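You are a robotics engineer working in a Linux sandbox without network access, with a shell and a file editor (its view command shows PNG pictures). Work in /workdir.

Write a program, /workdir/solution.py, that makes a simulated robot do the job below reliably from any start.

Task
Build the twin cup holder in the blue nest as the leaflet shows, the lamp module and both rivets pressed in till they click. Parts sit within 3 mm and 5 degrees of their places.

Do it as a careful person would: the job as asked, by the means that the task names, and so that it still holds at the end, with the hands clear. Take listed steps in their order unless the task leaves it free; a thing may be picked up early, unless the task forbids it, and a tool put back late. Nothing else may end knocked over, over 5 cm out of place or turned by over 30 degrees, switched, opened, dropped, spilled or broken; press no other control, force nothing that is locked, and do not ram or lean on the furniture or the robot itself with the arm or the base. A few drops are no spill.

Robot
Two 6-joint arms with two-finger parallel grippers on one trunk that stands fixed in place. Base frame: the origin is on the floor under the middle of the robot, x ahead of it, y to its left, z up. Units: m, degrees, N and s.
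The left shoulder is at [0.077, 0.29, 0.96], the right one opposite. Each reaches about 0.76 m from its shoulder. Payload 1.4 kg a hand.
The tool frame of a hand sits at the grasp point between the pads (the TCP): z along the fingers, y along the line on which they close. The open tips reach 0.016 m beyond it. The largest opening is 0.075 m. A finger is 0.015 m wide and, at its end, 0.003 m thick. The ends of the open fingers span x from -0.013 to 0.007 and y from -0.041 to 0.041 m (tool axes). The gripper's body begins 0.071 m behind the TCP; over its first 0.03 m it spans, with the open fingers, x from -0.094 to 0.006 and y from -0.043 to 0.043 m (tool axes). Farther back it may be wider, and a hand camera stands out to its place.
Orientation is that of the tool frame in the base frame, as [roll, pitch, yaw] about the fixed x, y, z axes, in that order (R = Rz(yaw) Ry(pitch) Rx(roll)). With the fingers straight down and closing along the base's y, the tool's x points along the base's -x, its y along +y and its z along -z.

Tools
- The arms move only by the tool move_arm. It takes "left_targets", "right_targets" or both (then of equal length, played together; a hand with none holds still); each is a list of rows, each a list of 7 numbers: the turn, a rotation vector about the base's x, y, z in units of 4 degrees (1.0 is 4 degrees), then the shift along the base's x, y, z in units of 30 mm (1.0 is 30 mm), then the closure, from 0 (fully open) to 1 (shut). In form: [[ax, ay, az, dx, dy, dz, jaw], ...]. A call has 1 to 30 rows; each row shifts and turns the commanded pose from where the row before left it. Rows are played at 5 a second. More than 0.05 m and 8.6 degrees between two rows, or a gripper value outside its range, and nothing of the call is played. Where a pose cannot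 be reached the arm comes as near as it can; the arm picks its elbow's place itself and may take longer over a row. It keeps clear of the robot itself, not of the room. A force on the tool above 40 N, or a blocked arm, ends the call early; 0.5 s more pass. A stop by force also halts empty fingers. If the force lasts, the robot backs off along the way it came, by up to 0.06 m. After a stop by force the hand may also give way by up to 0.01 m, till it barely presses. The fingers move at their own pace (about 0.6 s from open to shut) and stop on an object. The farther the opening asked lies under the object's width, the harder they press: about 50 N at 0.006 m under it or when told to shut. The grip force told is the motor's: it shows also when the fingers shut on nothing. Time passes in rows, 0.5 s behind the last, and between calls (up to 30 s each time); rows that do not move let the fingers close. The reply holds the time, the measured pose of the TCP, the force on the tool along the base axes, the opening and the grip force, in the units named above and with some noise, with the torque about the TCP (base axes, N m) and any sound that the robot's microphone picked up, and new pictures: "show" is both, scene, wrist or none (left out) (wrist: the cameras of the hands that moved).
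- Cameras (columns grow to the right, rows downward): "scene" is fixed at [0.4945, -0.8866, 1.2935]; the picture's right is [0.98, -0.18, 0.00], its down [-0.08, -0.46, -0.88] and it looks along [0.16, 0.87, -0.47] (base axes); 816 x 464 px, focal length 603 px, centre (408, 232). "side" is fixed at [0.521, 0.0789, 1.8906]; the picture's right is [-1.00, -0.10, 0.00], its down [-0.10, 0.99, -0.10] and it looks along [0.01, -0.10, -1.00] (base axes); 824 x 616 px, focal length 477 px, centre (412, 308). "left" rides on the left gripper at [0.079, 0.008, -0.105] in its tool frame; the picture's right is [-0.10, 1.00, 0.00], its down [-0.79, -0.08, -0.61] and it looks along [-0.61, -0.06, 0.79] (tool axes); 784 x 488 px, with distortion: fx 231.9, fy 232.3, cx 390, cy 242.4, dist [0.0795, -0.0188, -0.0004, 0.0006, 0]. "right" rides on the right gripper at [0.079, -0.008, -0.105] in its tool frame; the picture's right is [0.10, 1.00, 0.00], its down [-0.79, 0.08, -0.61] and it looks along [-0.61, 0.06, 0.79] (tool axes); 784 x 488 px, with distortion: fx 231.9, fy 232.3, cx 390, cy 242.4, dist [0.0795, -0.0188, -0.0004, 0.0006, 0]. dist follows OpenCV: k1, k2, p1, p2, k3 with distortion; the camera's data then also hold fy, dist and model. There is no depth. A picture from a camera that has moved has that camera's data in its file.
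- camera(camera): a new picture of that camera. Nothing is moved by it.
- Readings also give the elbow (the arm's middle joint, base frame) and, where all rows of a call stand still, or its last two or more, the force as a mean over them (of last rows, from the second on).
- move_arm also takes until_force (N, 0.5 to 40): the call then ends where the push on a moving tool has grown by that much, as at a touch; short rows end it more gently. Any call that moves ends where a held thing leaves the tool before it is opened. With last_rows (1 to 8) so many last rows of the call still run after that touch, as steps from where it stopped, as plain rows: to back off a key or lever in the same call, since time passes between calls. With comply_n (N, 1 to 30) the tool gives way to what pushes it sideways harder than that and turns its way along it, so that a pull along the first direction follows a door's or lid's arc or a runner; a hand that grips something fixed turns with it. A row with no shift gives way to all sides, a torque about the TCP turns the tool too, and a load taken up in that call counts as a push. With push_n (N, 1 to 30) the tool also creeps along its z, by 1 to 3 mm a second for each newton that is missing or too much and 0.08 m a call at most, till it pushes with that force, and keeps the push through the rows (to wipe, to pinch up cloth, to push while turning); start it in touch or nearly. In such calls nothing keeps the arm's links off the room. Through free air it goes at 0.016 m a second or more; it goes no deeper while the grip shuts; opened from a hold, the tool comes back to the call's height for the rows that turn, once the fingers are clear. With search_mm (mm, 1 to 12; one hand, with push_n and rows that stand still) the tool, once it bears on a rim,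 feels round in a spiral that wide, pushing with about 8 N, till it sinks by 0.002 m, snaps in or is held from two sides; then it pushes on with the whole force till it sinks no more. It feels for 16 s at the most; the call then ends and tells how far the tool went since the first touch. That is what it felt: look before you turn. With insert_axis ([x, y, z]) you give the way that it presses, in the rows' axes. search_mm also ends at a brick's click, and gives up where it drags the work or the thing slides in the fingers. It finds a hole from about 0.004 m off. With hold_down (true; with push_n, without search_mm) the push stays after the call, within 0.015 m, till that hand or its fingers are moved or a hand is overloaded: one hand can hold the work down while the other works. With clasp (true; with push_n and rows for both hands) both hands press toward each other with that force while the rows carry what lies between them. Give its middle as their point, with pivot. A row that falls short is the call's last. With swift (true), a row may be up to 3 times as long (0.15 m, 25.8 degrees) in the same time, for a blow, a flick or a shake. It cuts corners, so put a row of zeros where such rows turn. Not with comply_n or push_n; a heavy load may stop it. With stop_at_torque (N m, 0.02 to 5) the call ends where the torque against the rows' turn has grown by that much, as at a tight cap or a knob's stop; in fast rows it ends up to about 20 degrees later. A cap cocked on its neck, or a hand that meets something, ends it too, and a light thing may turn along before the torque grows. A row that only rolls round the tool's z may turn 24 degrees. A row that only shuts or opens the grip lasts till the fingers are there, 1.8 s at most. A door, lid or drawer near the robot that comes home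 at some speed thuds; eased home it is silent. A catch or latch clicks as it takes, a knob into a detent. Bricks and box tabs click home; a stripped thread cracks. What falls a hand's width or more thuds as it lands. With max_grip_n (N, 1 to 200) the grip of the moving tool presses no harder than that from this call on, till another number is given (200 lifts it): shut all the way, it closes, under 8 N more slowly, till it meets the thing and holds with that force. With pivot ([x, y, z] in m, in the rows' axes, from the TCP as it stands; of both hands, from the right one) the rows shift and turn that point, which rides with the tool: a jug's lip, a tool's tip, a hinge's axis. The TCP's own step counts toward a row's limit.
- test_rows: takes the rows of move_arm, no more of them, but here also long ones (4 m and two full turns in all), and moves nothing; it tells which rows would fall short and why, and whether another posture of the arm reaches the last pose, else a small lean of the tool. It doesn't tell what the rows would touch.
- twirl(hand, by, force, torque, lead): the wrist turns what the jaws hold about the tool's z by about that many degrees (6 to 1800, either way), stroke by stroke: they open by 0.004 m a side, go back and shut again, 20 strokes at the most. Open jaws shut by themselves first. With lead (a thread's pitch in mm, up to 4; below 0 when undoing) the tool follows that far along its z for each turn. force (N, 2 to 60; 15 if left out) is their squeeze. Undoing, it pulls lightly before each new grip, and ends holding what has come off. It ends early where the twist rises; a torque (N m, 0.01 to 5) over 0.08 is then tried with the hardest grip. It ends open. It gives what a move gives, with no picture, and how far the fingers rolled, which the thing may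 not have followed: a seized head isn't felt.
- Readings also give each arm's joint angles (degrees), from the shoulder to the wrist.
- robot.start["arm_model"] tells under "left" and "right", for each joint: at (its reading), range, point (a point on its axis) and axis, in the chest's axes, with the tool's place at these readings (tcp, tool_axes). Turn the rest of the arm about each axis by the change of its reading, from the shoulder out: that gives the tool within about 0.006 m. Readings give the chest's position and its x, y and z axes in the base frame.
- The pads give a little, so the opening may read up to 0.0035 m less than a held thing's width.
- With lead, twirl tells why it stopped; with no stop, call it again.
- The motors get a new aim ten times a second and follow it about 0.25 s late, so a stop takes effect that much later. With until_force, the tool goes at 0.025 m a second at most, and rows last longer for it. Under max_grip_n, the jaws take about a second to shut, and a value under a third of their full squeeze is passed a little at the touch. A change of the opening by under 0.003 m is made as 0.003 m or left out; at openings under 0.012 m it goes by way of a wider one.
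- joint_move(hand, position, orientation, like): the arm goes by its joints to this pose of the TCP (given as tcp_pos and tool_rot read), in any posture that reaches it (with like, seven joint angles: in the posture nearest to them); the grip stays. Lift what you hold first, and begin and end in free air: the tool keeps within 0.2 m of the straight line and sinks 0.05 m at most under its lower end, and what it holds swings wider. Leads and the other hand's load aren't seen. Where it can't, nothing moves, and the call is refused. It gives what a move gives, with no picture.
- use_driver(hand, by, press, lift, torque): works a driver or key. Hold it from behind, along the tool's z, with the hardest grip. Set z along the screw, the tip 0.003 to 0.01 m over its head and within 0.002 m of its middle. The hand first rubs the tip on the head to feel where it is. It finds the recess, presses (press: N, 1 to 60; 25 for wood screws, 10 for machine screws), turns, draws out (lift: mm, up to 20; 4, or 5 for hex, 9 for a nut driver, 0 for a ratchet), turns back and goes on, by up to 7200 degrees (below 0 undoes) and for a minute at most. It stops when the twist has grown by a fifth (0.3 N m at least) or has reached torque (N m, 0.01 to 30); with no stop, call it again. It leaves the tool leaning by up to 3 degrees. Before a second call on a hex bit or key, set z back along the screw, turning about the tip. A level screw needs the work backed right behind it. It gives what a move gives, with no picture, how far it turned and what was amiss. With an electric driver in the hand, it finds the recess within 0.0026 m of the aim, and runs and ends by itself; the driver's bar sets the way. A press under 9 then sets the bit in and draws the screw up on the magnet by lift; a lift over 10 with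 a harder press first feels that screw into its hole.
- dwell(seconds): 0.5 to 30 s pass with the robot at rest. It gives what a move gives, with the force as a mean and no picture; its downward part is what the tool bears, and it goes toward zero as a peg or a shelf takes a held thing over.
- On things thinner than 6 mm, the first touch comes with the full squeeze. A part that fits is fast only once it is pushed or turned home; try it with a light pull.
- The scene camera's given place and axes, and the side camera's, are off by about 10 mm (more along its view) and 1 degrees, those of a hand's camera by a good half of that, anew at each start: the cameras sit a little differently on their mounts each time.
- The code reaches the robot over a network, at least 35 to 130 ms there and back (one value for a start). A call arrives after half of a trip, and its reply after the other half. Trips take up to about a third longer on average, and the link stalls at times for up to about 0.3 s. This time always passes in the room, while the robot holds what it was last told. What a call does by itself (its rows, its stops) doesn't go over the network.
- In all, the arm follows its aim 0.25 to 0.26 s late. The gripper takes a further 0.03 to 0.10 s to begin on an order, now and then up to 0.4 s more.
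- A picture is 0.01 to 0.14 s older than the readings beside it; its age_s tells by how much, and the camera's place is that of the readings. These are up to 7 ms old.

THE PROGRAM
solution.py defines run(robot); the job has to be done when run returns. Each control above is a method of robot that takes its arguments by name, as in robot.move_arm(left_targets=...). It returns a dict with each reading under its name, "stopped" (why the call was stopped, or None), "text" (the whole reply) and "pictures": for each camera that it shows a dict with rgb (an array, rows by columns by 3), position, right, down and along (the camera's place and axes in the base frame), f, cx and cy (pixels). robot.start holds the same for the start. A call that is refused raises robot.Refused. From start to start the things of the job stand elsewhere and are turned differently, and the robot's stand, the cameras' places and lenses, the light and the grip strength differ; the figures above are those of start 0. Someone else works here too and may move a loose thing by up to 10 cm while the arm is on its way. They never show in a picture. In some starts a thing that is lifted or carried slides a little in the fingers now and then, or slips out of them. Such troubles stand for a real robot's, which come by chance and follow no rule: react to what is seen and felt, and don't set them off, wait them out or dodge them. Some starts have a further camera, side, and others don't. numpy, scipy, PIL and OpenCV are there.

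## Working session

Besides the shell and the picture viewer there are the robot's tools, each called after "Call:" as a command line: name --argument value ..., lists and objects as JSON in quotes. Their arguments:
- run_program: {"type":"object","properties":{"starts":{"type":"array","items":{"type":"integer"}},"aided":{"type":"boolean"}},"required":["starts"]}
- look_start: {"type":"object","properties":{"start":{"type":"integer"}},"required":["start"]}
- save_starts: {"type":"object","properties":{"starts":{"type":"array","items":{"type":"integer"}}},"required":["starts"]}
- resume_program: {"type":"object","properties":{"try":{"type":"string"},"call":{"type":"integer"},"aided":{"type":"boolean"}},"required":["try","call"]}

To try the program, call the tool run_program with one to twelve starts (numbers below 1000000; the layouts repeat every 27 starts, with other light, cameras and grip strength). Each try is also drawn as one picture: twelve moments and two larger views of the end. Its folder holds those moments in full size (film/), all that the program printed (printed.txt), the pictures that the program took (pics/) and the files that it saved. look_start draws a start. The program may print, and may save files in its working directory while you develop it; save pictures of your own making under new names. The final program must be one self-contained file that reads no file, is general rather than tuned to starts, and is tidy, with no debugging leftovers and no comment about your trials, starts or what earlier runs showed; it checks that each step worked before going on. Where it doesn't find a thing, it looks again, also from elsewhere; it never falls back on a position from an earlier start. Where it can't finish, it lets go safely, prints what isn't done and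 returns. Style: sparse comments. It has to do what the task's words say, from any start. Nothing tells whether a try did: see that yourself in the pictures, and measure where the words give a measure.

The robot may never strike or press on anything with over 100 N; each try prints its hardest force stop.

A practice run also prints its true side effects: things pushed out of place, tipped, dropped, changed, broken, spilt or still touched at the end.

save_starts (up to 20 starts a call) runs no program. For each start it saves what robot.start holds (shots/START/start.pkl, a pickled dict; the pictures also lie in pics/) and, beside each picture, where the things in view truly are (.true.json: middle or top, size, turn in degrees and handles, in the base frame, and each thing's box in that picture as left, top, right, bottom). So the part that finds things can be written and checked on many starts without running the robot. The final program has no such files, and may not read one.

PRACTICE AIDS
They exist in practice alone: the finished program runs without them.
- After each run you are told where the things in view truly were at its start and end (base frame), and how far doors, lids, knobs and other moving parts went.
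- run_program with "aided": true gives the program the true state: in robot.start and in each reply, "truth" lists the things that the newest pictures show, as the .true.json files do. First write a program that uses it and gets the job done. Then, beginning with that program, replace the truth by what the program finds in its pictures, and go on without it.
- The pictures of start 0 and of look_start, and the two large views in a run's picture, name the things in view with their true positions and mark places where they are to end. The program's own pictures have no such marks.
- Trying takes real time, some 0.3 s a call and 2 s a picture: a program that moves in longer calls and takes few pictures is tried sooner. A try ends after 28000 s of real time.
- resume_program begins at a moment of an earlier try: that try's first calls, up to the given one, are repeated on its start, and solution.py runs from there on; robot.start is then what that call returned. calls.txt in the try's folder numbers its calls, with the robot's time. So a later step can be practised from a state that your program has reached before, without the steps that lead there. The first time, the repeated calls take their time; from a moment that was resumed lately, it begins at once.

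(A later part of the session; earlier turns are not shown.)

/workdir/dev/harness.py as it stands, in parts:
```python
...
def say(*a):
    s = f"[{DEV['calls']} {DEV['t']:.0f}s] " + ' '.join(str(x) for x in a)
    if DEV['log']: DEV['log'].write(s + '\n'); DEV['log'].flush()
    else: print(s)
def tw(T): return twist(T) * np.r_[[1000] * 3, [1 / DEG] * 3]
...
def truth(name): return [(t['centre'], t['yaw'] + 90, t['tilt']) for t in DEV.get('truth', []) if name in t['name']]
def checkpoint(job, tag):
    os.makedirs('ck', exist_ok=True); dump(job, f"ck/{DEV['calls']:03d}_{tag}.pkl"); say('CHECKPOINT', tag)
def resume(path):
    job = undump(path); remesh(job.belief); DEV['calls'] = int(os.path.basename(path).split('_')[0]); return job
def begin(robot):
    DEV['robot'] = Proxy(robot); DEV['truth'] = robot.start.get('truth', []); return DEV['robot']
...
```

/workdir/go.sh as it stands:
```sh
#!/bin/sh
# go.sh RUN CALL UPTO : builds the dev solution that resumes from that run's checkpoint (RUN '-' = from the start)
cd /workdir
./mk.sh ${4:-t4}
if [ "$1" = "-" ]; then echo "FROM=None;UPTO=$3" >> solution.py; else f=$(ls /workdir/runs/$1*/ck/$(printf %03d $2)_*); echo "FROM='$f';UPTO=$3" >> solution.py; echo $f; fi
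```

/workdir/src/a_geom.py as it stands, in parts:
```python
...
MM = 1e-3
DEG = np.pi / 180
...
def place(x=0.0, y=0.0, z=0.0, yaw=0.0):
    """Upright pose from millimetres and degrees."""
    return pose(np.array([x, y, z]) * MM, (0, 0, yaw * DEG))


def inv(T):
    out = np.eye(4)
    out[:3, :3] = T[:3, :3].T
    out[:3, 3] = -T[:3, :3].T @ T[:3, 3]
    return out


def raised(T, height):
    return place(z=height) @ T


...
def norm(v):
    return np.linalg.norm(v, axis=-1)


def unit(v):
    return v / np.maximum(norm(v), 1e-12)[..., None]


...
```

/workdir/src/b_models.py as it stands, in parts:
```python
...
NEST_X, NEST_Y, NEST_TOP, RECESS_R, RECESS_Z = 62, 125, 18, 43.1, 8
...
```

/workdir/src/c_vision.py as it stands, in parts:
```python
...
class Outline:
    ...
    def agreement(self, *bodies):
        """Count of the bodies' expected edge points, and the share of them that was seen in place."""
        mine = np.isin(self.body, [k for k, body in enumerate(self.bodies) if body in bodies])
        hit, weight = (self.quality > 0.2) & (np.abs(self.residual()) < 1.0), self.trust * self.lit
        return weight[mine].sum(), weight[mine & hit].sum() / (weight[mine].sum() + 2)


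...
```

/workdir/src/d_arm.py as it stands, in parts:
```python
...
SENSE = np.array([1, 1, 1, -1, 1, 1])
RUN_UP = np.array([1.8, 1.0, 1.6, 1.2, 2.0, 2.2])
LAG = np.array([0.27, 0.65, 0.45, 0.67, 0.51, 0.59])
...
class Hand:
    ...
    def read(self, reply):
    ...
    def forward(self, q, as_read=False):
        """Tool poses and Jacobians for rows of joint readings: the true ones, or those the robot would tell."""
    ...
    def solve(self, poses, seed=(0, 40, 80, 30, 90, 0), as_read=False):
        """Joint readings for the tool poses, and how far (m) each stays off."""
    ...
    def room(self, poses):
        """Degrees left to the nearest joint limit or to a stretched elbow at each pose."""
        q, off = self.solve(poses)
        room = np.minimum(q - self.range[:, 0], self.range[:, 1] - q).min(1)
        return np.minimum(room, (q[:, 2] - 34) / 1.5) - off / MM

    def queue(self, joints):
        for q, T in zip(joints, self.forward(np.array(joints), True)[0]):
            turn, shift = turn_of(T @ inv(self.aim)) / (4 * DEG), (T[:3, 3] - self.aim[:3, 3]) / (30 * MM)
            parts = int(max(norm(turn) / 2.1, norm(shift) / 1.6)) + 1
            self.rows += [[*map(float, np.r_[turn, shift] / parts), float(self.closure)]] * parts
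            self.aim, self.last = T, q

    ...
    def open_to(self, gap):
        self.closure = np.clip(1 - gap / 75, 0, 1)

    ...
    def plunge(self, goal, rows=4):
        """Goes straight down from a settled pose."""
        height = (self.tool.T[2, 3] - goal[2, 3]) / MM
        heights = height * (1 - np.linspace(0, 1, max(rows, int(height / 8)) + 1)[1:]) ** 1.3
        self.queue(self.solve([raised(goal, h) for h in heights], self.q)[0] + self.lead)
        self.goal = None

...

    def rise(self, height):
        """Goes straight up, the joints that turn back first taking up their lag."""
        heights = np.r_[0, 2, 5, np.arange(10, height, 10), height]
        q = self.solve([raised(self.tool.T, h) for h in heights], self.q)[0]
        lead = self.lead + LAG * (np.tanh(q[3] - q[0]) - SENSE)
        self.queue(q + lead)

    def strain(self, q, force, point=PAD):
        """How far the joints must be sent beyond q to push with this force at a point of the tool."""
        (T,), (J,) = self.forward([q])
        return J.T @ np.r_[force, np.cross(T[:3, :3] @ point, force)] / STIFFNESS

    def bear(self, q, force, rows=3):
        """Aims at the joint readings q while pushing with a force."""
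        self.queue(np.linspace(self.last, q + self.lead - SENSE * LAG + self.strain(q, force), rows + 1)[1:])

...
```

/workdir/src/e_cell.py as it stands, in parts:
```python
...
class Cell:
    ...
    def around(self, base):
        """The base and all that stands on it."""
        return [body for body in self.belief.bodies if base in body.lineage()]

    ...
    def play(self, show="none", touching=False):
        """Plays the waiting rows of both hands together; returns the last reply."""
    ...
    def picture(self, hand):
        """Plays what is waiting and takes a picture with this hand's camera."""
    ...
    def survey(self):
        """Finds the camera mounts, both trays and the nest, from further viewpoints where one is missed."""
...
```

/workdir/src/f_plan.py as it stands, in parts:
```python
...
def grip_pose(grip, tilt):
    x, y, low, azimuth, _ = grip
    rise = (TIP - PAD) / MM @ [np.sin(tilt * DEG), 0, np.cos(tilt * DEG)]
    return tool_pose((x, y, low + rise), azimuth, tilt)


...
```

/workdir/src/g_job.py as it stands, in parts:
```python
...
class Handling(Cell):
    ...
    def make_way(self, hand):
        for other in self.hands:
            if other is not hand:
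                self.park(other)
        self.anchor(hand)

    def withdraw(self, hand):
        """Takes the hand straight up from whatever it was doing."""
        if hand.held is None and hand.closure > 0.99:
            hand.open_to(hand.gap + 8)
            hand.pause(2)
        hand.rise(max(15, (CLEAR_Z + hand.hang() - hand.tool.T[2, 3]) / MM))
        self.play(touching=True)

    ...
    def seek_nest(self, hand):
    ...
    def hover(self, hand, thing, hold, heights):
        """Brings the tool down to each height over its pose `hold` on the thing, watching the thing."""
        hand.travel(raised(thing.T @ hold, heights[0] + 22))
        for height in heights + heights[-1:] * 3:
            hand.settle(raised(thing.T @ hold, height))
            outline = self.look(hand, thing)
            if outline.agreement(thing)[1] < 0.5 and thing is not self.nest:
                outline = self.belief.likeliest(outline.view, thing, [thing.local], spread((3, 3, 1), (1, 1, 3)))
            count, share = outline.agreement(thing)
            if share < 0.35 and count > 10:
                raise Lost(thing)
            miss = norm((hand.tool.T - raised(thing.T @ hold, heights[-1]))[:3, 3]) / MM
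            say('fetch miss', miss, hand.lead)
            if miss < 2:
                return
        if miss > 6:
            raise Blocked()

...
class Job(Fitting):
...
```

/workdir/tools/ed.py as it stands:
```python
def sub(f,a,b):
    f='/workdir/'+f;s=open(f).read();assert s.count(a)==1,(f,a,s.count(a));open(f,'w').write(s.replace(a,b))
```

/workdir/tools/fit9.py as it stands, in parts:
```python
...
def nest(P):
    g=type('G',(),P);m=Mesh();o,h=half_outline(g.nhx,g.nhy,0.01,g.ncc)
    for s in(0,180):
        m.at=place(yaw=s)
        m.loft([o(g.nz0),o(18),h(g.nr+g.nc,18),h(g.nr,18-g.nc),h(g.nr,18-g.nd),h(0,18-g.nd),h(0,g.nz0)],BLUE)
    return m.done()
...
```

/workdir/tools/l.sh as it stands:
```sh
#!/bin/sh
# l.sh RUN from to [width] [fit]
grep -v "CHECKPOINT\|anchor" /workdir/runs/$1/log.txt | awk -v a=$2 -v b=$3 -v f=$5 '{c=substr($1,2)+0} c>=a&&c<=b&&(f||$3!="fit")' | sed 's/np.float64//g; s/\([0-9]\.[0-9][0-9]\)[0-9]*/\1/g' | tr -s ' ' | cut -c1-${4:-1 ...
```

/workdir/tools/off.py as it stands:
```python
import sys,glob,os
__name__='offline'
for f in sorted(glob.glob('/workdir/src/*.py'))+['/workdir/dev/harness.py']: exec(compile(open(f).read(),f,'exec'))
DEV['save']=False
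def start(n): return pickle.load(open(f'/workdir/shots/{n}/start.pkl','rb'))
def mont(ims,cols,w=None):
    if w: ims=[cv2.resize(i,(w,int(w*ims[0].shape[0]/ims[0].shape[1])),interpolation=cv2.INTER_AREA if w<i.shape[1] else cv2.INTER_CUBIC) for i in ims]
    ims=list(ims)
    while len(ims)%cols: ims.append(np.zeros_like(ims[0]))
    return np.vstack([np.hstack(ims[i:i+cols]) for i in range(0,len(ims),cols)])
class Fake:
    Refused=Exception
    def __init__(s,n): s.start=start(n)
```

Call:
run_program --starts '[16,17,20,21,23,24,7,11]' --aided true

```text
start 16: the program ran to its end; ended at 256 s after 117 calls; force stops 2, the hardest at 40 N; side effects: none; picture: runs/024_start16/film.png
truly, at the start (base frame, m): assembly nest middle [0.647, -0.014, 0.749], turned -82.0 degrees; holder housing middle [0.675, 0.269, 0.798], turned -94.0 degrees; trim plate middle [0.707, -0.298, 0.773], turned -91.0 degrees; well mat middle [0.548, 0.365, 0.774], turned -94.0 degrees; light ring middle [0.54, 0.254, 0.773], turned -94.0 degrees; centring finger middle [0.456, 0.374, 0.774], turned -94.0 degrees; centring finger middle [0.452, 0.319, 0.774], turned -94.0 degrees; centring finger middle [0.448, 0.264, 0.774], turned -94.0 degrees; well mat middle [0.574, -0.208, 0.774], turned -91.0 degrees; light ring middle [0.572, -0.319, 0.773], turned -91.0 degrees; centring finger middle [0.482, -0.203, 0.774], turned -91.0 degrees; centring finger middle [0.481, -0.258, 0.774], turned -91.0 degrees; centring finger middle [0.48, -0.313, 0.774], turned -91.0 degrees; push rivet middle [0.534, 0.168, 0.758], turned -94.0 degrees; push rivet middle [0.571, -0.405, 0.758], turned -91.0 degrees; lamp module middle [0.485, -0.379, 0.761], turned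 -91.0 degrees
truly, at the end (base frame, m): assembly nest middle [0.647, 0.009, 0.749], turned -81.0 degrees; holder housing middle [0.646, 0.009, 0.784], turned -81.0 degrees; trim plate middle [0.645, 0.009, 0.82], turned -81.0 degrees; well mat middle [0.547, 0.367, 0.774], turned -93.0 degrees; light ring middle [0.541, 0.256, 0.773], turned -93.0 degrees; centring finger middle [0.455, 0.375, 0.774], turned -93.0 degrees; centring finger middle [0.452, 0.32, 0.774], turned -93.0 degrees; centring finger middle [0.45, 0.265, 0.774], turned -93.0 degrees; well mat middle [0.574, -0.208, 0.774], turned -91.0 degrees; light ring middle [0.572, -0.319, 0.773], turned -91.0 degrees; centring finger middle [0.482, -0.203, 0.774], turned -91.0 degrees; centring finger middle [0.481, -0.258, 0.774], turned -91.0 degrees; centring finger middle [0.48, -0.313, 0.774], turned -91.0 degrees; push rivet middle [0.537, 0.17, 0.758], turned -93.0 degrees; push rivet middle [0.571, -0.405, 0.758], turned -91.0 degrees; lamp module middle [0.485, -0.379, 0.761], turned -91.0 degrees

start 17: the program ran to its end; ended at 151 s after 67 calls; force stops 0; side effects: none; picture: runs/024_start17/film.png
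truly, at the start (base frame, m): assembly nest middle [0.59, -0.01, 0.749], turned -90.0 degrees; holder housing middle [0.636, 0.266, 0.798], turned -91.0 degrees; trim plate middle [0.637, -0.301, 0.773], turned -94.0 degrees; well mat middle [0.504, 0.355, 0.774], turned -91.0 degrees; light ring middle [0.502, 0.244, 0.773], turned -91.0 degrees; centring finger middle [0.412, 0.36, 0.774], turned -91.0 degrees; centring finger middle [0.411, 0.305, 0.774], turned -91.0 degrees; centring finger middle [0.41, 0.25, 0.774], turned -91.0 degrees; well mat middle [0.509, -0.206, 0.774], turned -94.0 degrees; light ring middle [0.501, -0.316, 0.773], turned -94.0 degrees; centring finger middle [0.417, -0.196, 0.774], turned -94.0 degrees; centring finger middle [0.413, -0.251, 0.774], turned -94.0 degrees; centring finger middle [0.41, -0.306, 0.774], turned -94.0 degrees; push rivet middle [0.5, 0.158, 0.758], turned -91.0 degrees; push rivet middle [0.495, -0.402, 0.758], turned -94.0 degrees; lamp module middle [0.411, -0.371, 0.761], turned -94.0 degrees
truly, at the end (base frame, m): assembly nest middle [0.582, -0.004, 0.749], turned -88.0 degrees; holder housing middle [0.581, -0.004, 0.784], turned -88.0 degrees; trim plate middle [0.581, -0.004, 0.82], turned -88.0 degrees; well mat middle [0.504, 0.355, 0.774], turned -91.0 degrees; light ring middle [0.502, 0.244, 0.773], turned -91.0 degrees; centring finger middle [0.412, 0.36, 0.774], turned -91.0 degrees; centring finger middle [0.411, 0.305, 0.774], turned -91.0 degrees; centring finger middle [0.41, 0.25, 0.774], turned -91.0 degrees; well mat middle [0.509, -0.206, 0.774], turned -94.0 degrees; light ring middle [0.501, -0.316, 0.773], turned -94.0 degrees; centring finger middle [0.417, -0.196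, 0.774], turned -94.0 degrees; centring finger middle [0.413, -0.251, 0.774], turned -94.0 degrees; centring finger middle [0.41, -0.306, 0.774], turned -94.0 degrees; push rivet middle [0.5, 0.158, 0.758], turned -91.0 degrees; push rivet middle [0.495, -0.402, 0.758], turned -94.0 degrees; lamp module middle [0.411, -0.371, 0.761], turned -94.0 degrees

start 20: the program ran to its end; ended at 236 s after 93 calls; force stops 0; side effects: none; picture: runs/024_start20/film.png
truly, at the start (base frame, m): assembly nest middle [0.59, -0.06, 0.749], turned -90.0 degrees; holder housing middle [0.64, 0.217, 0.798], turned -89.0 degrees; trim plate middle [0.648, -0.337, 0.773], turned -87.0 degrees; well mat middle [0.504, 0.302, 0.774], turned -89.0 degrees; light ring middle [0.506, 0.191, 0.773], turned -89.0 degrees; centring finger middle [0.412, 0.303, 0.774], turned -89.0 degrees; centring finger middle [0.413, 0.248, 0.774], turned -89.0 degrees; centring finger middle [0.414, 0.193, 0.774], turned -89.0 degrees; well mat middle [0.51, -0.257, 0.774], turned -87.0 degrees; light ring middle [0.516, -0.368, 0.773], turned -87.0 degrees; centring finger middle [0.418, -0.259, 0.774], turned -87.0 degrees; centring finger middle [0.421, -0.314, 0.774], turned -87.0 degrees; centring finger middle [0.424, -0.369, 0.774], turned -87.0 degrees; push rivet middle [0.508, 0.105, 0.758], turned -89.0 degrees; push rivet middle [0.52, -0.454, 0.758], turned -87.0 degrees; lamp module middle [0.433, -0.434, 0.761], turned -87.0 degrees
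truly, at the end (base frame, m): assembly nest middle [0.579, -0.061, 0.749], turned -90.0 degrees; holder housing middle [0.578, -0.061, 0.784], turned -90.0 degrees; trim plate middle [0.578, -0.062, 0.82], turned -90.0 degrees; well mat middle [0.504, 0.302, 0.774], turned -89.0 degrees; light ring middle [0.506, 0.191, 0.773], turned -89.0 degrees; centring finger middle [0.412, 0.303, 0.774], turned -89.0 degrees; centring finger middle [0.413, 0.248, 0.774], turned -89.0 degrees; centring finger middle [0.414, 0.193, 0.774], turned -89.0 degrees; well mat middle [0.51, -0.257, 0.774], turned -87.0 degrees; light ring middle [0.516, -0.368, 0.773], turned -87.0 degrees; centring finger middle [0.418, -0.259, 0.774], turned -87.0 degrees; centring finger middle [0.421, -0.314, 0.774], turned -87.0 degrees; centring finger middle [0.424, -0.369, 0.774], turned -87.0 degrees; push rivet middle [0.508, 0.105, 0.758], turned -89.0 degrees; push rivet middle [0.52, -0.454, 0.758], turned -87.0 degrees; lamp module middle [0.433, -0.434, 0.761], turned -87.0 degrees

start 21: the program ran to its end; ended at 150 s after 67 calls; force stops 0; side effects: none; picture: runs/024_start21/film.png
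truly, at the start (base frame, m): assembly nest middle [0.625, 0.0, 0.749], turned -96.0 degrees; holder housing middle [0.634, 0.31, 0.798], turned -91.0 degrees; trim plate middle [0.636, -0.305, 0.773], turned -94.0 degrees; well mat middle [0.502, 0.399, 0.774], turned -91.0 degrees; light ring middle [0.5, 0.288, 0.773], turned -91.0 degrees; centring finger middle [0.409, 0.404, 0.774], turned -91.0 degrees; centring finger middle [0.408, 0.349, 0.774], turned -91.0 degrees; centring finger middle [0.407, 0.294, 0.774], turned -91.0 degrees; well mat middle [0.509, -0.209, 0.774], turned -94.0 degrees; light ring middle [0.501, -0.32, 0.773], turned -94.0 degrees; centring finger middle [0.417, -0.2, 0.774], turned -94.0 degrees; centring finger middle [0.413, -0.255, 0.774], turned -94.0 degrees; centring finger middle [0.409, -0.31, 0.774], turned -94.0 degrees; push rivet middle [0.498, 0.202, 0.758], turned -91.0 degrees; push rivet middle [0.495, -0.406, 0.758], turned -94.0 degrees; lamp module middle [0.411, -0.375, 0.761], turned -94.0 degrees
truly, at the end (base frame, m): assembly nest middle [0.613, 0.004, 0.749], turned -96.0 degrees; holder housing middle [0.612, 0.004, 0.784], turned -96.0 degrees; trim plate middle [0.612, 0.004, 0.82], turned -96.0 degrees; well mat middle [0.502, 0.399, 0.774], turned -91.0 degrees; light ring middle [0.5, 0.288, 0.773], turned -91.0 degrees; centring finger middle [0.409, 0.404, 0.774], turned -91.0 degrees; centring finger middle [0.408, 0.349, 0.774], turned -91.0 degrees; centring finger middle [0.407, 0.294, 0.774], turned -91.0 degrees; well mat middle [0.509, -0.209, 0.774], turned -94.0 degrees; light ring middle [0.501, -0.32, 0.773], turned -94.0 degrees; centring finger middle [0.417, -0.2, 0.774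], turned -94.0 degrees; centring finger middle [0.413, -0.255, 0.774], turned -94.0 degrees; centring finger middle [0.409, -0.31, 0.774], turned -94.0 degrees; push rivet middle [0.498, 0.202, 0.758], turned -91.0 degrees; push rivet middle [0.495, -0.406, 0.758], turned -94.0 degrees; lamp module middle [0.411, -0.375, 0.761], turned -94.0 degrees

start 23: the program ran to its end; ended at 287 s after 128 calls; force stops 2, the hardest at 40 N; side effects: none; picture: runs/024_start23/film.png
truly, at the start (base frame, m): assembly nest middle [0.655, 0.082, 0.749], turned -91.0 degrees; holder housing middle [0.678, 0.388, 0.798], turned -88.0 degrees; trim plate middle [0.685, -0.201, 0.773], turned -88.0 degrees; well mat middle [0.541, 0.47, 0.774], turned -88.0 degrees; light ring middle [0.545, 0.359, 0.773], turned -88.0 degrees; centring finger middle [0.449, 0.47, 0.774], turned -88.0 degrees; centring finger middle [0.451, 0.415, 0.774], turned -88.0 degrees; centring finger middle [0.453, 0.36, 0.774], turned -88.0 degrees; well mat middle [0.548, -0.119, 0.774], turned -88.0 degrees; light ring middle [0.552, -0.23, 0.773], turned -88.0 degrees; centring finger middle [0.455, -0.119, 0.774], turned -88.0 degrees; centring finger middle [0.457, -0.174, 0.774], turned -88.0 degrees; centring finger middle [0.459, -0.229, 0.774], turned -88.0 degrees; push rivet middle [0.549, 0.273, 0.758], turned -88.0 degrees; push rivet middle [0.555, -0.316, 0.758], turned -88.0 degrees; lamp module middle [0.468, -0.294, 0.761], turned -88.0 degrees
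truly, at the end (base frame, m): assembly nest middle [0.641, 0.078, 0.749], turned -91.0 degrees; holder housing middle [0.64, 0.078, 0.784], turned -91.0 degrees; trim plate middle [0.64, 0.078, 0.82], turned -91.0 degrees; well mat middle [0.541, 0.47, 0.774], turned -88.0 degrees; light ring middle [0.545, 0.359, 0.773], turned -88.0 degrees; centring finger middle [0.449, 0.47, 0.774], turned -88.0 degrees; centring finger middle [0.451, 0.415, 0.774], turned -88.0 degrees; centring finger middle [0.453, 0.36, 0.774], turned -88.0 degrees; well mat middle [0.548, -0.119, 0.774], turned -88.0 degrees; light ring middle [0.552, -0.23, 0.773], turned -88.0 degrees; centring finger middle [0.455, -0.119, 0.774], turned -88.0 degrees; centring finger middle [0.457, -0.174, 0.774], turned -88.0 degrees; centring finger middle [0.459, -0.229, 0.774], turned -88.0 degrees; push rivet middle [0.549, 0.273, 0.758], turned -88.0 degrees; push rivet middle [0.555, -0.316, 0.758], turned -88.0 degrees; lamp module middle [0.468, -0.294, 0.761], turned -88.0 degrees

start 24: the program ran to its end; ended at 29 s after 13 calls; force stops 0; side effects: none; picture: runs/024_start24/film.png
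truly, at the start (base frame, m): assembly nest middle [0.644, 0.092, 0.749], turned -93.0 degrees; holder housing middle [0.692, 0.374, 0.798], turned -91.0 degrees; trim plate middle [0.684, -0.211, 0.773], turned -94.0 degrees; well mat middle [0.56, 0.464, 0.774], turned -91.0 degrees; light ring middle [0.558, 0.353, 0.773], turned -91.0 degrees; centring finger middle [0.468, 0.469, 0.774], turned -91.0 degrees; centring finger middle [0.467, 0.414, 0.774], turned -91.0 degrees; centring finger middle [0.465, 0.359, 0.774], turned -91.0 degrees; well mat middle [0.557, -0.114, 0.774], turned -94.0 degrees; light ring middle [0.549, -0.225, 0.773], turned -94.0 degrees; centring finger middle [0.466, -0.104, 0.774], turned -94.0 degrees; centring finger middle [0.461, -0.159, 0.774], turned -94.0 degrees; centring finger middle [0.457, -0.214, 0.774], turned -94.0 degrees; push rivet middle [0.556, 0.267, 0.758], turned -91.0 degrees; push rivet middle [0.542, -0.311, 0.758], turned -94.0 degrees; lamp module middle [0.458, -0.279, 0.761], turned -94.0 degrees
truly, at the end (base frame, m): assembly nest middle [0.736, 0.06, 0.749], turned -109.0 degrees; holder housing middle [0.692, 0.374, 0.798], turned -91.0 degrees; trim plate middle [0.684, -0.211, 0.773], turned -94.0 degrees; well mat middle [0.56, 0.464, 0.774], turned -91.0 degrees; light ring middle [0.558, 0.353, 0.773], turned -91.0 degrees; centring finger middle [0.468, 0.469, 0.774], turned -91.0 degrees; centring finger middle [0.467, 0.414, 0.774], turned -91.0 degrees; centring finger middle [0.465, 0.359, 0.774], turned -91.0 degrees; well mat middle [0.557, -0.114, 0.774], turned -94.0 degrees; light ring middle [0.549, -0.225, 0.773], turned -94.0 degrees; centring finger middle [0.466,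 -0.104, 0.774], turned -94.0 degrees; centring finger middle [0.461, -0.159, 0.774], turned -94.0 degrees; centring finger middle [0.457, -0.214, 0.774], turned -94.0 degrees; push rivet middle [0.556, 0.267, 0.758], turned -91.0 degrees; push rivet middle [0.542, -0.311, 0.758], turned -94.0 degrees; lamp module middle [0.458, -0.279, 0.761], turned -94.0 degrees
GIVEUP GiveUp('the nest could not be brought within reach') 0

start 7: the program ran to its end; ended at 247 s after 97 calls; force stops 0; side effects: none; picture: runs/024_start7/film.png
truly, at the start (base frame, m): assembly nest middle [0.666, -0.004, 0.749], turned -85.0 degrees; holder housing middle [0.678, 0.294, 0.798], turned -92.0 degrees; trim plate middle [0.676, -0.323, 0.773], turned -96.0 degrees; well mat middle [0.547, 0.385, 0.774], turned -92.0 degrees; light ring middle [0.543, 0.274, 0.773], turned -92.0 degrees; centring finger middle [0.455, 0.392, 0.774], turned -92.0 degrees; centring finger middle [0.453, 0.337, 0.774], turned -92.0 degrees; centring finger middle [0.451, 0.282, 0.774], turned -92.0 degrees; well mat middle [0.551, -0.223, 0.774], turned -96.0 degrees; light ring middle [0.54, -0.334, 0.773], turned -96.0 degrees; centring finger middle [0.46, -0.211, 0.774], turned -96.0 degrees; centring finger middle [0.454, -0.266, 0.774], turned -96.0 degrees; centring finger middle [0.449, -0.321, 0.774], turned -96.0 degrees; push rivet middle [0.54, 0.188, 0.758], turned -92.0 degrees; push rivet middle [0.532, -0.419, 0.758], turned -96.0 degrees; lamp module middle [0.449, -0.386, 0.761], turned -96.0 degrees
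truly, at the end (base frame, m): assembly nest middle [0.452, -0.003, 0.749], turned -90.0 degrees; holder housing middle [0.451, -0.003, 0.784], turned -90.0 degrees; trim plate middle [0.451, -0.003, 0.82], turned -90.0 degrees; well mat middle [0.547, 0.385, 0.774], turned -92.0 degrees; light ring middle [0.543, 0.274, 0.773], turned -92.0 degrees; centring finger middle [0.455, 0.392, 0.774], turned -92.0 degrees; centring finger middle [0.453, 0.337, 0.774], turned -92.0 degrees; centring finger middle [0.451, 0.282, 0.774], turned -92.0 degrees; well mat middle [0.551, -0.223, 0.774], turned -96.0 degrees; light ring middle [0.54, -0.334, 0.773], turned -96.0 degrees; centring finger middle [0.46, -0.211, 0.774], turned -96.0 degrees; centring finger middle [0.454, -0.266, 0.774], turned -96.0 degrees; centring finger middle [0.449, -0.321, 0.774], turned -96.0 degrees; push rivet middle [0.54, 0.188, 0.758], turned -92.0 degrees; push rivet middle [0.532, -0.419, 0.758], turned -96.0 degrees; lamp module middle [0.449, -0.386, 0.761], turned -96.0 degrees

start 11: the program ran to its end; ended at 187 s after 82 calls; force stops 0; side effects: none; picture: runs/024_start11/film.png
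truly, at the start (base frame, m): assembly nest middle [0.534, -0.016, 0.749], turned -99.0 degrees; holder housing middle [0.576, 0.273, 0.798], turned -98.0 degrees; trim plate middle [0.597, -0.303, 0.773], turned -89.0 degrees; well mat middle [0.456, 0.379, 0.774], turned -98.0 degrees; light ring middle [0.44, 0.269, 0.773], turned -98.0 degrees; centring finger middle [0.365, 0.395, 0.774], turned -98.0 degrees; centring finger middle [0.358, 0.341, 0.774], turned -98.0 degrees; centring finger middle [0.35, 0.286, 0.774], turned -98.0 degrees; well mat middle [0.461, -0.219, 0.774], turned -89.0 degrees; light ring middle [0.463, -0.33, 0.773], turned -89.0 degrees; centring finger middle [0.369, -0.218, 0.774], turned -89.0 degrees; centring finger middle [0.37, -0.273, 0.774], turned -89.0 degrees; centring finger middle [0.371, -0.328, 0.774], turned -89.0 degrees; push rivet middle [0.428, 0.184, 0.758], turned -98.0 degrees; push rivet middle [0.465, -0.416, 0.758], turned -89.0 degrees; lamp module middle [0.379, -0.393, 0.761], turned -89.0 degrees
truly, at the end (base frame, m): assembly nest middle [0.515, 0.004, 0.749], turned -97.0 degrees; holder housing middle [0.514, 0.004, 0.784], turned -97.0 degrees; trim plate middle [0.513, 0.004, 0.82], turned -97.0 degrees; well mat middle [0.456, 0.379, 0.774], turned -98.0 degrees; light ring middle [0.44, 0.269, 0.773], turned -98.0 degrees; centring finger middle [0.365, 0.395, 0.774], turned -98.0 degrees; centring finger middle [0.358, 0.341, 0.774], turned -98.0 degrees; centring finger middle [0.35, 0.286, 0.774], turned -98.0 degrees; well mat middle [0.461, -0.219, 0.774], turned -89.0 degrees; light ring middle [0.463, -0.33, 0.773], turned -89.0 degrees; centring finger middle [0.369, -0.218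, 0.774], turned -89.0 degrees; centring finger middle [0.37, -0.273, 0.774], turned -89.0 degrees; centring finger middle [0.371, -0.328, 0.774], turned -89.0 degrees; push rivet middle [0.428, 0.184, 0.758], turned -98.0 degrees; push rivet middle [0.465, -0.416, 0.758], turned -89.0 degrees; lamp module middle [0.379, -0.393, 0.761], turned -89.0 degrees
```

```bash
cd /workdir; python3 tools/sm.py '024*' 20 | cut -c1-700; tools/l.sh 024_start24 5 20 200 fit
```

```text
024_start11 46:plateR:grip(0.2,5.9,-4°)err[ 0.1 -0.3  0.4  0. ]
024_start16 58:plateR:STOP(hand): the force on the tool p) 82:plateR:STOP(hand): the force on the tool p)
024_start17 
024_start20 29:housingL:LOST housing 32:housingL:NOTE seek housing 294.0232562739539 0.945524636102 53:plateR:STOP( hand): the held thing left th) 53:plateR:LOST plate 56:plateR:NOTE seek plate 323.29474243157733 0.7387157548359 66:plateR:grip(-5.9,5.3,2°)err[ 0.6 -0.1  0.4  0. ]
024_start21 
024_start23 66:plateR:STOP(and): the force on the tool pa) 104:plateR:STOP(and): the force on the tool pa)
024_start24 10:nest:LOST nest 13:nest:GIVEUP GiveUp('the nest could not be brought withi
024_start7 58:plateR:LOST nest 65:plateR:LOST nest 72:plateR:LOST nest 79:plateR:LOST nest 86:plateR:LOST nest 93:plateR:LOST nest
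[5 9s] fit 8 0.1s jaw:118/0.93/0.1 jaw:117/0.93/0.1
[5 9s] fit 9 0.4s tray:144/0.96/10.5 mat:25/0.82/10.5 ring:129/0.74/9.3 rivet:36/0.95/8.5 housing:286/0.84/10.5
[5 9s] fit 10 0.1s nest:264/0.96/29.7
[6 10s] fit 11 0.1s jaw:99/0.92/0.0 jaw:93/0.94/0.0
[6 10s] fit 12 0.3s tray:175/0.79/11.0 mat:68/0.96/10.3 ring:144/0.84/10.1 rivet:37/0.93/10.5 finger:62/0.88/10.1 finger:47/0.80/10.2 finger:43/0.79/10.2 plate:299/0.70/10.9
[6 10s] fit 13 0.1s nest:224/0.77/31.4
[6 10s] nest left 5.00 (-5, 0, 9, 0, 25.5) 40.0 [463.32 93.45 740. 0. 0. 0. ]
[9 19s] fit 14 0.3s nest:577/0.75/6.8
[9 19s] fetch miss 32.02 [ 0.28 0.8 0.41 -0.6 0.58 0.44]
[10 22s] fit 15 0.2s nest:752/0.01/0.0
[10 22s] fit 16 0.2s nest:738/0.01/16.4
[10 22s] fit 17 0.2s nest:730/0.04/7.1
[10 22s] fit 18 0.2s nest:695/0.02/32.5
[10 22s] fit 19 0.2s nest:648/0.03/14.6
[10 22s] fit 20 0.2s nest:701/0.01/27.7
[10 22s] LOST nest
[13 29s] fit 21 0.7s tray:168/0.96/2.9 mat:66/0.88/3.5 ring:129/0.69/2.5 rivet:38/0.91/1.7 finger:40/0.93/2.3 housing:224/0.87/2.9 tray:212/0.95/7.1 mat:78/0.97/6.1 ring:113/0.85/6.7 rivet:10/0.85/7.4
[13 29s] fit 22 0.2s nest:244/0.93/23.1
[13 29s] nest at [732.89 63.95 740. 0. 0. -19.19]
[13 29s] nest right 90.23 (-5, -112, 9, 12, 25.5) 52.0 [463.32 93.45 740. 0. 0. 0. ]
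[13 29s] GIVEUP GiveUp('the nest could not be brought within reach')
```

```bash
cd /workdir && for s in 16 7 20; do echo == $s; tools/l.sh 024_start$s 45 200 150 | grep -v "TEXT\|place miss\|seen\|plunged" | head -60; done
```

```text
== 16
[45 102s] gap 32.19
[52 121s] RESULT plate [-0.29 -0.94 0.37 0.06 -0.03 -0.19] 854.65 0.93
[54 125s] fetch miss 108.28 [ 0.21 0.65 0.46 -0.59 0.57 0.55]
[55 128s] fetch miss 41.18 [ 0.21 0.61 0.48 -0.6 0.51 0.48]
[56 130s] fetch miss 1.58 [ 0.32 0.73 0.4 -0.73 0.69 0.5 ]
[57 132s] shove [456.19 -7.75 740. 0. 0. 1.53] [4.5 0. ] -0.72 [ 0.26 0.79 0.33 -1.11 0.81 0.28] [ 1.1 -0.6 1.8]
[58 133s] STOPPED stopped in row 3 (right hand): the force on the tool passed its limit at 40 N (the readings are from after the stop); the commanded 
[61 139s] nest at [456.38 -7.71 740. 0. 0. 1.55]
[63 146s] fetch miss 108.02 [ 0.29 0.59 0.59 -0.7 0.57 0.55]
[64 148s] fetch miss 42.08 [ 0.28 0.66 0.57 -0.8 0.71 0.57]
[65 151s] fetch miss 1.16 [ 0.23 0.67 0.5 -0.78 0.62 0.45]
[66 152s] shove [456.26 -7.71 740. 0. 0. 1.51] [4.5 0. ] -0.77 [ 0.05 0.65 0.24 -0.79 0.24 0.1 ] [-0.3 0.1 1.9]
[67 154s] shove [454.15 -16.65 740. 0. 0. 2.55] [6.12 1.91] -5.45 [-3.25 0.55 -2.51 -5.8 1.5 -1.38] [-19.6 -2.5 9.6]
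[68 155s] shove [457.55 -14.32 740. 0. 0. 5.08] [7.38 3.09] -3.38 [-3.25 -0.62 -1.5 -8.76 4.38 0.18] [-14.4 3.9 4.1]
[69 156s] shove [459.37 -11.78 740. 0. 0. 7.22] [8.76 4.13] -2.96 [ -3.63 -0.84 -1.89 -11.18 5.66 -0.24] [-12.3 3.3 -0.3]
[70 158s] shove [460.98 -9.47 740. 0. 0. 9.28] [10.13 5.09] -2.73 [ -3.85 -1.11 -2.4 -12.99 7.13 -0.13] [-15.7 1.3 4. ]
[71 159s] shove [462.72 -7.7 740. 0. 0. 10.75] [11.49 5.92] -2.38 [ -4.24 -1.47 -2.7 -14.95 8.03 -0.56] [-19.1 1.6 4.1]
[75 167s] nest at [470.08 -6.69 740. 0. 0. 6.52]
[77 173s] fetch miss 108.37 [ 0.19 0.74 0.38 -0.69 0.44 0.48]
[78 176s] fetch miss 42.25 [ 0.22 0.8 0.35 -0.68 0.54 0.5 ]
[79 178s] fetch miss 2.75 [ 0.24 0.72 0.15 -0.52 0.49 0.5 ]
[80 181s] fetch miss 1.92 [ 0.25 0.59 0.13 -0.43 0.56 0.57]
[81 182s] shove [470.09 -6.59 740. 0. 0. 6.52] [4.5 0. ] 0.33 [ 0.15 0.63 0.25 -0.7 0.47 0.52] [-0.2 -0.4 3. ]
[82 184s] STOPPED stopped in row 4 (right hand): the force on the tool passed its limit at 40 N (the readings are from after the stop); the commanded 
[85 190s] nest at [474.52 -5.59 740. 0. 0. 6.64]
[87 197s] fetch miss 108.26 [ 0.18 0.65 0.48 -0.76 0.43 0.49]
[88 200s] fetch miss 41.38 [ 0.23 0.7 0.38 -0.68 0.55 0.56]
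[89 202s] fetch miss 1.14 [ 0.23 0.82 0.39 -0.81 0.62 0.64]
[90 204s] shove [474.56 -5.21 740. 0. 0. 6.62] [4.5 0. ] -0.49 [ 0.28 0.79 0.38 -0.82 0.86 0.77] [0.7 0.6 2.7]
[91 205s] shove [478.06 -9.12 740. 0. 0. 6.47] [5.73 0.75] -2.14 [-2.74 0.83 -2.13 -5.03 2.22 -1.72] [-17.1 -5.1 8.9]
[92 207s] shove [490.27 -17.55 740. 0. 0. 6.19] [6.24 1.06] -0.87 [-1.88 0.18 -1.76 -6.55 3.18 -0.33] [-12.1 -4.2 5.4]
[93 208s] shove [502.16 -25.87 740. 0. 0. 6.11] [6.8 1.27] -0.59 [-1.91 0.13 -2.55 -6.84 3.13 0.07] [-10.5 -2.4 2.3]
[94 209s] shove [514.63 -32.17 740. 0. 0. 6.37] [7.34 1.42] -0.44 [-1.82 -0.06 -2.79 -7.68 3.42 0.51] [-11.9 -2.7 3.3]
[95 211s] shove [528.64 -35.26 740. 0. 0. 6.59] [7.78 1.11] 0.88 [-1.86 -0.28 -2.43 -9.12 3.42 0.47] [-10.4 -3.1 0.6]
[96 212s] shove [556.25 -35.19 740. 0. 0. 5.94] [ 7.23 -3.02] 11.79 [-1.47 -0.05 -2.22 -6.56 2.6 0.71] [-8.9 -1.9 2.3]
[99 219s] nest at [550.26 3.17 740. 0. 0. 9.12]
[101 226s] fetch miss 108.16 [ 0.26 0.65 0.52 -0.74 0.59 0.48]
[102 228s] fetch miss 42.43 [ 0.23 0.65 0.52 -0.68 0.57 0.55]
[103 231s] fetch miss 0.85 [ 0.21 0.66 0.5 -0.72 0.49 0.57]
[104 232s] shove [550.32 3.32 740. 0. 0. 9.11] [4.5 0. ] -0.80 [ 0.05 0.71 0.38 -1.04 0.29 0.52] [-0.1 -0.3 2.5]
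[105 234s] shove [556.17 -11.42 740. 0. 0. 8.13] [5.19 0.32] -0.92 [-1.92 1.16 -2.22 -4.82 2.65 -0.26] [-9.9 -2.8 3. ]
[106 235s] shove [565.49 -24.07 740. 0. 0. 7.52] [5.76 0.57] -0.70 [-1.65 0.61 -1.7 -6.89 2.97 0.3 ] [-13.9 -3.5 4.4]
[107 237s] shove [574.65 -31.3 740. 0. 0. 7.4 ] [6.48 0.77] -0.57 [-1.76 0.38 -2.21 -7.6 3. 0.51] [-12.9 -3.5 3.8]
[108 238s] shove [584.94 -35.6 740. 0. 0. 7.33] [7.18 0.76] 0.04 [-1.72 0.19 -2.78 -7.99 3.11 0.61] [-12.4 -2.2 2.2]
[109 239s] shove [596.52 -34.6 740. 0. 0. 7.45] [7.81 0.86] -0.30 [-1.93 -0.38 -2.31 -8.99 3.15 0.7 ] [-14.2 -4.4 2.9]
[110 241s] shove [608.32 -36.8 740. 0. 0. 7.12] [8.41 0.72] 0.41 [-1.96 -0.21 -3.04 -9.05 3.29 0.91] [-13.5 -4.3 2.8]
[111 242s] shove [621.9 -35.75 740. 0. 0. 6.93] [8.89 0.49] 0.66 [-1.93 -0.53 -2.7 -9.7 3.49 1.12] [-13.5 -3.8 1.6]
[112 243s] shove [636.31 -39.84 740. 0. 0. 6.07] [9.28 0.18] 0.87 [-1.71 -0.23 -3.18 -9.5 4.02 1.39] [-13.6 -3.6 1.4]
[113 245s] shove [646.82 -27.32 740. 0. 0. 7.2 ] [ 9.54 -1.62] 5.13 [-1.59 -0.23 -3.07 -9.92 3.19 1.49] [-16.5 -5.2 3.8]
[116 251s] nest at [643.29 13.06 740. 0. 0. 9.77]
== 7
[45 108s] fetch miss 1.14 [ 0.24 1.01 0.49 -0.67 0.49 0.47]
[46 110s] at part [ 0.86 -0.1 0.32 -0.05 0.13 -0.1 ]
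[47 111s] gap 32.9
[54 130s] RESULT plate [ 0.42 -1.3 0.12 0.12 -0.11 0.08] 827.43 0.93
[56 134s] fetch miss 108.35 [ 0.27 0.7 0.54 -0.76 0.52 0.4 ]
[57 137s] fetch miss 43.52 [ 0.32 0.8 0.51 -0.72 0.62 0.46]
[58 139s] LOST nest
[61 146s] nest at [457.75 2.34 740. 0. 0. 0.22]
[63 152s] fetch miss 107.46 [ 0.23 0.7 0.4 -0.6 0.47 0.42]
[64 155s] fetch miss 42.53 [ 0.21 0.7 0.3 -0.39 0.49 0.52]
[65 157s] LOST nest
[68 166s] nest at [457.6 1.95 740. 0. 0. 0.17]
[70 172s] fetch miss 108.59 [ 0.32 0.77 0.45 -0.61 0.69 0.54]
[71 175s] fetch miss 42.94 [ 0.32 0.77 0.55 -0.78 0.66 0.42]
[72 178s] LOST nest
[75 184s] nest at [457.46 1.64 740. 0. 0. 0.12]
[77 190s] fetch miss 108.36 [ 0.27 0.7 0.53 -0.78 0.62 0.38]
[78 193s] fetch miss 40.61 [ 0.26 0.68 0.37 -0.76 0.66 0.37]
[79 195s] LOST nest
[82 203s] nest at [457.36 1.45 740. 0. 0. 0.1 ]
[84 209s] fetch miss 108.42 [ 0.3 0.7 0.48 -0.65 0.61 0.56]
[85 212s] fetch miss 41.70 [ 0.29 0.7 0.37 -0.52 0.56 0.53]
[86 214s] LOST nest
[89 223s] nest at [457.27 1.31 740. 0. 0. 0.08]
[91 230s] fetch miss 107.58 [ 0.27 0.64 0.47 -0.59 0.53 0.52]
[92 232s] fetch miss 42.76 [ 0.24 0.64 0.54 -0.63 0.51 0.42]
[93 234s] LOST nest
[96 241s] nest at [457.2 1.25 740. 0. 0. 0.05]
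== 20
[47 116s] fetch miss 34.35 [ 0.26 0.73 0.59 -0.53 0.5 0.41]
[48 122s] fetch miss 2.11 [ 0.2 0.89 0.36 -0.55 0.35 0.38]
[49 125s] fetch miss 3.14 [ 0.25 1.1 0.3 -0.54 0.44 0.47]
[50 127s] fetch miss 1.21 [ 0.21 1. 0.49 -0.64 0.43 0.35]
[51 129s] at part [ 0.92 1.08 -0.24 -0.15 0.28 0.18]
[52 130s] gap 32.5
[53 133s] STOPPED stopped in row 11 (right hand): the held thing left the tool; the commanded pose is now the measured one
[53 133s] LOST plate
[56 140s] NOTE seek plate 323.29 0.73 [ 18.74 -49.28 -68.91 -0.23 -2.17 -0.03] ERR [0.7 1.2 0.8 0. ]
[56 140s] INSTALL plate right 4.73 (0, 0, -1.5, 0, 33) 37.0 0.0 0.0
[58 148s] fetch miss 35.01 [ 0.37 0.74 0.76 -0.71 0.57 0.51]
[59 154s] fetch miss 4.42 [ 0.29 0.8 0.38 -0.49 0.37 0.47]
[60 160s] fetch miss 2.14 [ 0.27 0.9 0.24 -0.28 0.36 0.45]
[61 164s] fetch miss 2.64 [ 0.28 1.06 0.22 -0.3 0.74 0.52]
[62 170s] fetch miss 2.24 [ 0.3 0.94 0.17 -0.18 0.59 0.43]
[63 174s] at part [-1.09 -0.65 -0.47 0.2 0.13 0.19]
[64 176s] gap 32.19
[72 197s] RESULT plate [-0.46 -0.91 0.07 0.09 -0.12 0.1 ] 790.89 0.93
[74 201s] fetch miss 107.13 [ 0.24 0.63 0.43 -0.58 0.49 0.46]
[75 204s] fetch miss 42.53 [ 0.32 0.67 0.34 -0.41 0.66 0.5 ]
[76 206s] fetch miss 0.40 [ 0.33 0.68 0.43 -0.62 0.72 0.49]
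[77 208s] shove [438.06 -64.46 740. 0. 0. 0.81] [4.5 0. ] -1.47 [ 0.26 0.51 0.62 -1.22 0.73 0.27] [ 0.3 -0.3 2.8]
[78 209s] shove [434.1 -62.43 740. 0. 0. 2.12] [6.37 0.8 ] -2.29 [-3.44 1.21 -3.18 -5.96 1.82 -1.11] [-24.2 -7.9 17.6]
[79 211s] shove [442.69 -65.61 740. 0. 0. 2.18] [7.22 1.25] -1.26 [-1.72 0.33 -2.19 -8.33 3.94 -0.45] [-11.4 -2.1 3.9]
[80 212s] shove [455.61 -67.31 740. 0. 0. 2.26] [7.76 1.45] -0.58 [-1.59 -0.33 -2.48 -8.05 4.04 0.22] [-11.3 -2.4 2.3]
[81 214s] shove [469.99 -65.54 740. 0. 0. 2.1 ] [8.2 0.65] 2.29 [-1.93 -0.28 -2.72 -8.26 3.77 -0.1 ] [-11.5 -4.4 2. ]
[82 215s] shove [484.93 -66.38 740. 0. 0. 1.96] [8.59 0.66] -0.01 [-1.61 -0.46 -2.75 -7.86 4.01 0.31] [-12.8 -3.5 4. ]
[83 216s] shove [500.77 -65.7 740. 0. 0. 1.73] [8.91 0.02] 1.81 [-1.65 -0.32 -2.81 -8.43 4.04 0.19] [-10.5 -0.6 1.8]
[84 218s] shove [518.83 -63.84 740. 0. 0. 1.36] [ 9.07 -1.16] 3.35 [-1.78 -0.26 -2.6 -7.88 3.61 0.31] [-14.7 -4.1 2.6]
[85 220s] shove [532.71 -64.74 740. 0. 0. 1.15] [ 9.54 -0.56] -1.70 [-1.8 -0.22 -2.67 -7.56 3.76 0.37] [-12.9 -4.1 4.3]
[86 221s] shove [547.19 -65.39 740. 0. 0. 0.67] [ 9.96 -0.6 ] 0.13 [-1.87 -0.27 -2.61 -9.3 3.76 0.32] [-14.4 -3. 3. ]
[87 222s] shove [562.86 -64.46 740. 0. 0. 0.42] [10.29 -1.12] 1.46 [-1.88 -0.2 -3.09 -8.78 3.88 0.62] [-15.6 -3.7 4. ]
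[88 224s] shove [578.4 -66.27 740. 0. 0. -0.33] [10.64 -1.2 ] 0.24 [-1.89 -0.13 -3.17 -8.49 3.89 0.61] [-12.7 -2.8 1.5]
[89 225s] shove [595.9 -61.69 740. 0. 0. -0.75] [10.83 -1.52] 0.91 [-2.06 -0.57 -2.57 -9.16 3.38 0.31] [-14.9 -3.2 3.5]
[92 231s] nest at [598.91 -58.96 740. 0. 0. -0.05]
```

```bash
cd /workdir && tools/l.sh 024_start20 26 37 170; python3 - <<'E'
import json,glob,numpy as np
for f,name in (('024_start20','housing'),('024_start24','nest'),('023_start21','nest'),('023_start17','mat'),('024_start20','plate')):
    prev=None
    for l in open(f'runs/{f}/truth.txt'):
        c,ts=json.loads(l)
        v=[(np.round(np.array(t['centre'])*1000).tolist(),t['yaw'],t['tilt']) for t in ts if name in t['name']]
        if v and v!=prev and c<(60 if name!='nest' else 14) and (name!='housing' or c<36): print(f,name,c,v)
        prev=v or prev
E
python3 - <<'E'
exec(open('/workdir/tools/b2.py').read())
c=resume(glob.glob('/workdir/runs/024_start16/ck/052_*')[0])
h=c.hands[1]
hold = grip_pose((-NEST_X - 2, 0, 4, 0, 0), 50)
T=c.nest.T@hold
q=h.solve([T,place(10)@T,place(z=10)@T])[0];print(q[0],q[1]-q[0],q[2]-q[0])
_,J=h.forward(q[:1]);print(J[0][:3]*DEG/MM)
print('runup',J[0][:3]@(-RUN_UP*SENSE)*DEG/MM,'nolag',J[0][:3]@(-LAG*SENSE)*DEG/MM, 'rev',J[0][:3]@(LAG*(SENSE-np.sign(q[1]-q[0])))*DEG/MM)
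print('strain',h.strain(q[0],np.array([5,0,0])),J[0][:3]@h.strain(q[0],np.array([5,0,0]))*DEG/MM)
h=c.hands[0]
for az in (0,-10,-20):
 for t in (46,52,55):
  xs=np.arange(640,780,5)
  r=h.room([place(x,115,758)@grip_pose((0,0,0,az,0),t) for x in xs]);print(az,t,xs[r>1].max(),xs[r>-6].max())
E
```

```text
[26 57s] fetch miss 1.79 [ 0.25 0.44 0.72 -0.75 0.62 0.36]
[27 59s] at part [-2.38 0.08 -3.7 0.2 -0.32 -0.21]
[28 60s] topped [ 1.78 0.01 1.01 -0.21 0.1 0.02]
[29 62s] gap 39.5
[29 62s] LOST housing
[32 69s] NOTE seek housing 294.02 0.94 [ 2.12 -0.22 -1.44 -0.12 -0.47 -0.11] ERR [23.8 -0.2 1.9 0. ]
[32 69s] INSTALL housing left 4.25 (0, 0, 38, 0, 37) 34.0 0.0 0.0
[34 79s] fetch miss 33.09 [ 0.21 0.95 0.26 -0.57 0.49 0.42]
[35 82s] fetch miss 1.96 [ 0.22 0.98 0.37 -0.6 0.56 0.49]
[36 84s] at part [-0.08 -0.71 0.53 0.28 -0.11 0.11]
[37 85s] gap 37.4
024_start20 housing 1 [([640.0, 217.0, 798.0], -89.0, 0)]
024_start24 nest 1 [([644.0, 92.0, 749.0], -93.0, 0)]
024_start24 nest 10 [([736.0, 60.0, 749.0], -109.0, 0)]
023_start21 nest 1 [([625.0, 0.0, 749.0], -96.0, 0)]
023_start21 nest 9 [([693.0, -23.0, 749.0], -107.0, 0)]
023_start21 nest 10 [([709.0, -28.0, 749.0], -105.0, 0)]
023_start17 mat 1 [([504.0, 355.0, 774.0], -91.0, 0), ([509.0, -206.0, 774.0], -94.0, 0)]
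023_start17 mat 45 [([446.0, 50.0, 842.0], -90.0, 1), ([509.0, -206.0, 774.0], -94.0, 0)]
023_start17 mat 46 [([445.0, 50.0, 822.0], -90.0, 1), ([509.0, -206.0, 774.0], -94.0, 0)]
023_start17 mat 47 [([447.0, 48.0, 823.0], -90.0, 0), ([509.0, -206.0, 774.0], -94.0, 0)]
023_start17 mat 48 [([448.0, 47.0, 765.0], -90.0, 0), ([509.0, -206.0, 774.0], -94.0, 0)]
023_start17 mat 50 [([449.0, 47.0, 764.0], -90.0, 0), ([509.0, -206.0, 774.0], -94.0, 0)]
023_start17 mat 54 [([449.0, 47.0, 764.0], -90.0, 0), ([534.0, -223.0, 774.0], -96.0, 0)]
024_start20 plate 1 [([648.0, -337.0, 773.0], -87.0, 0)]
024_start20 plate 52 [([650.0, -337.0, 773.0], -87.0, 0)]
024_start20 plate 53 [([649.0, -334.0, 773.0], -87.0, 0)]
[ 51.15  37.52 122.86 -17.54 125.4   43.63] [-1.22  0.81 -1.52  0.01 -0.74 -1.19] [-0.   -1.89 -0.03  1.93 -0.   -0.  ]
[[-5.06 -2.16 -4.4  -2.15  1.57 -0.03]
 [ 5.65 -2.77 -5.65 -2.75 -2.25  0.77]
 [-0.   -7.12 -4.31 -1.88  1.07 -0.01]]
runup [12.67  1.13  9.64] nolag [2.53 1.66 4.77] rev [-2.25  0.27 -0.28]
strain [-1.04 -0.46 -0.92 -3.65  2.7  -0.05] [22.37  4.49 16.97]
0 46 705 710
0 52 725 730
0 55 735 740
-10 46 710 715
-10 52 730 735
-10 55 740 745
-20 46 710 715
-20 52 730 735
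-20 55 740 745
```

```bash
cd /workdir && python3 - <<'E'
exec(open('/workdir/tools/ed.py').read())
sub('src/d_arm.py','''    def rise(self, height):
        """Goes straight up, the joints that turn back first taking up their lag."""
        heights = np.r_[0, 2, 5, np.arange(10, height, 10), height]
        q = self.solve([raised(self.tool.T, h) for h in heights], self.q)[0]
        lead = self.lead + LAG * (np.tanh(q[3] - q[0]) - SENSE)
        self.queue(q + lead)
''','''    def glide(self, way):
        """Goes straight by so many millimetres, the joints that turn back first taking up their lag."""
        lengths = np.r_[0, 2, 5, np.arange(10, norm(way), 10), norm(way)]
        q = self.solve([place(*unit(way) * length) @ self.tool.T for length in lengths], self.q)[0]
        self.queue(q + self.lead + LAG * (np.tanh(q[3] - q[0]) - SENSE))

    def rise(self, height):
        self.glide(np.array([0, 0, height]))
''')
sub('src/g_job.py','''            count, share = outline.agreement(thing)
            if share < 0.35 and count > 10:''','''            count, share = outline.agreement(*self.around(thing))
            if share < 0.35 and count > 10:''')
E
cat > dev/t7.py <<'E'
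def run(robot):
    r=begin(robot)
    c=Job(r);c.survey();checkpoint(c,'survey')
    for hand,spot,N in ((c.hands[0],(-50,110,18),8),(c.hands[1],(-50,-110,18),16),(c.hands[0],(-28,56,9.5),6),(c.hands[1],(-28,-56,9.5),12)):
        hold=grip_pose((*spot,0,0),52)
        c.make_way(hand);hand.open_to(0)
        c.hover(hand,c.nest,hold,(45,14))
        hand.plunge(c.nest.T@hold);c.play(touching=True)
        start=hand.tool.T
        hand.bear(hand.q,np.array([0,0,-N]));c.play(touching=True)
        say('NOTE down',tw(inv(c.nest.T)@hand.tool.T@inv(hold)),hand.force)
        for k in range(1,7):
            F=np.array([-min(k/3,1)*N*0.9,0,-N])
            hand.bear(hand.solve([place(-8*k)@start],hand.q)[0][0],F,3);c.picture(hand)
            say('NOTE pull',k,F,(hand.tool.T-start)[:3,3]/MM,hand.force,truth('nest'))
        hand.bear(hand.q,np.zeros(3));c.play(touching=True);c.withdraw(hand);c.seek_nest(hand)
E
./go.sh - 0 16 t7
```

```text
(no output)
```

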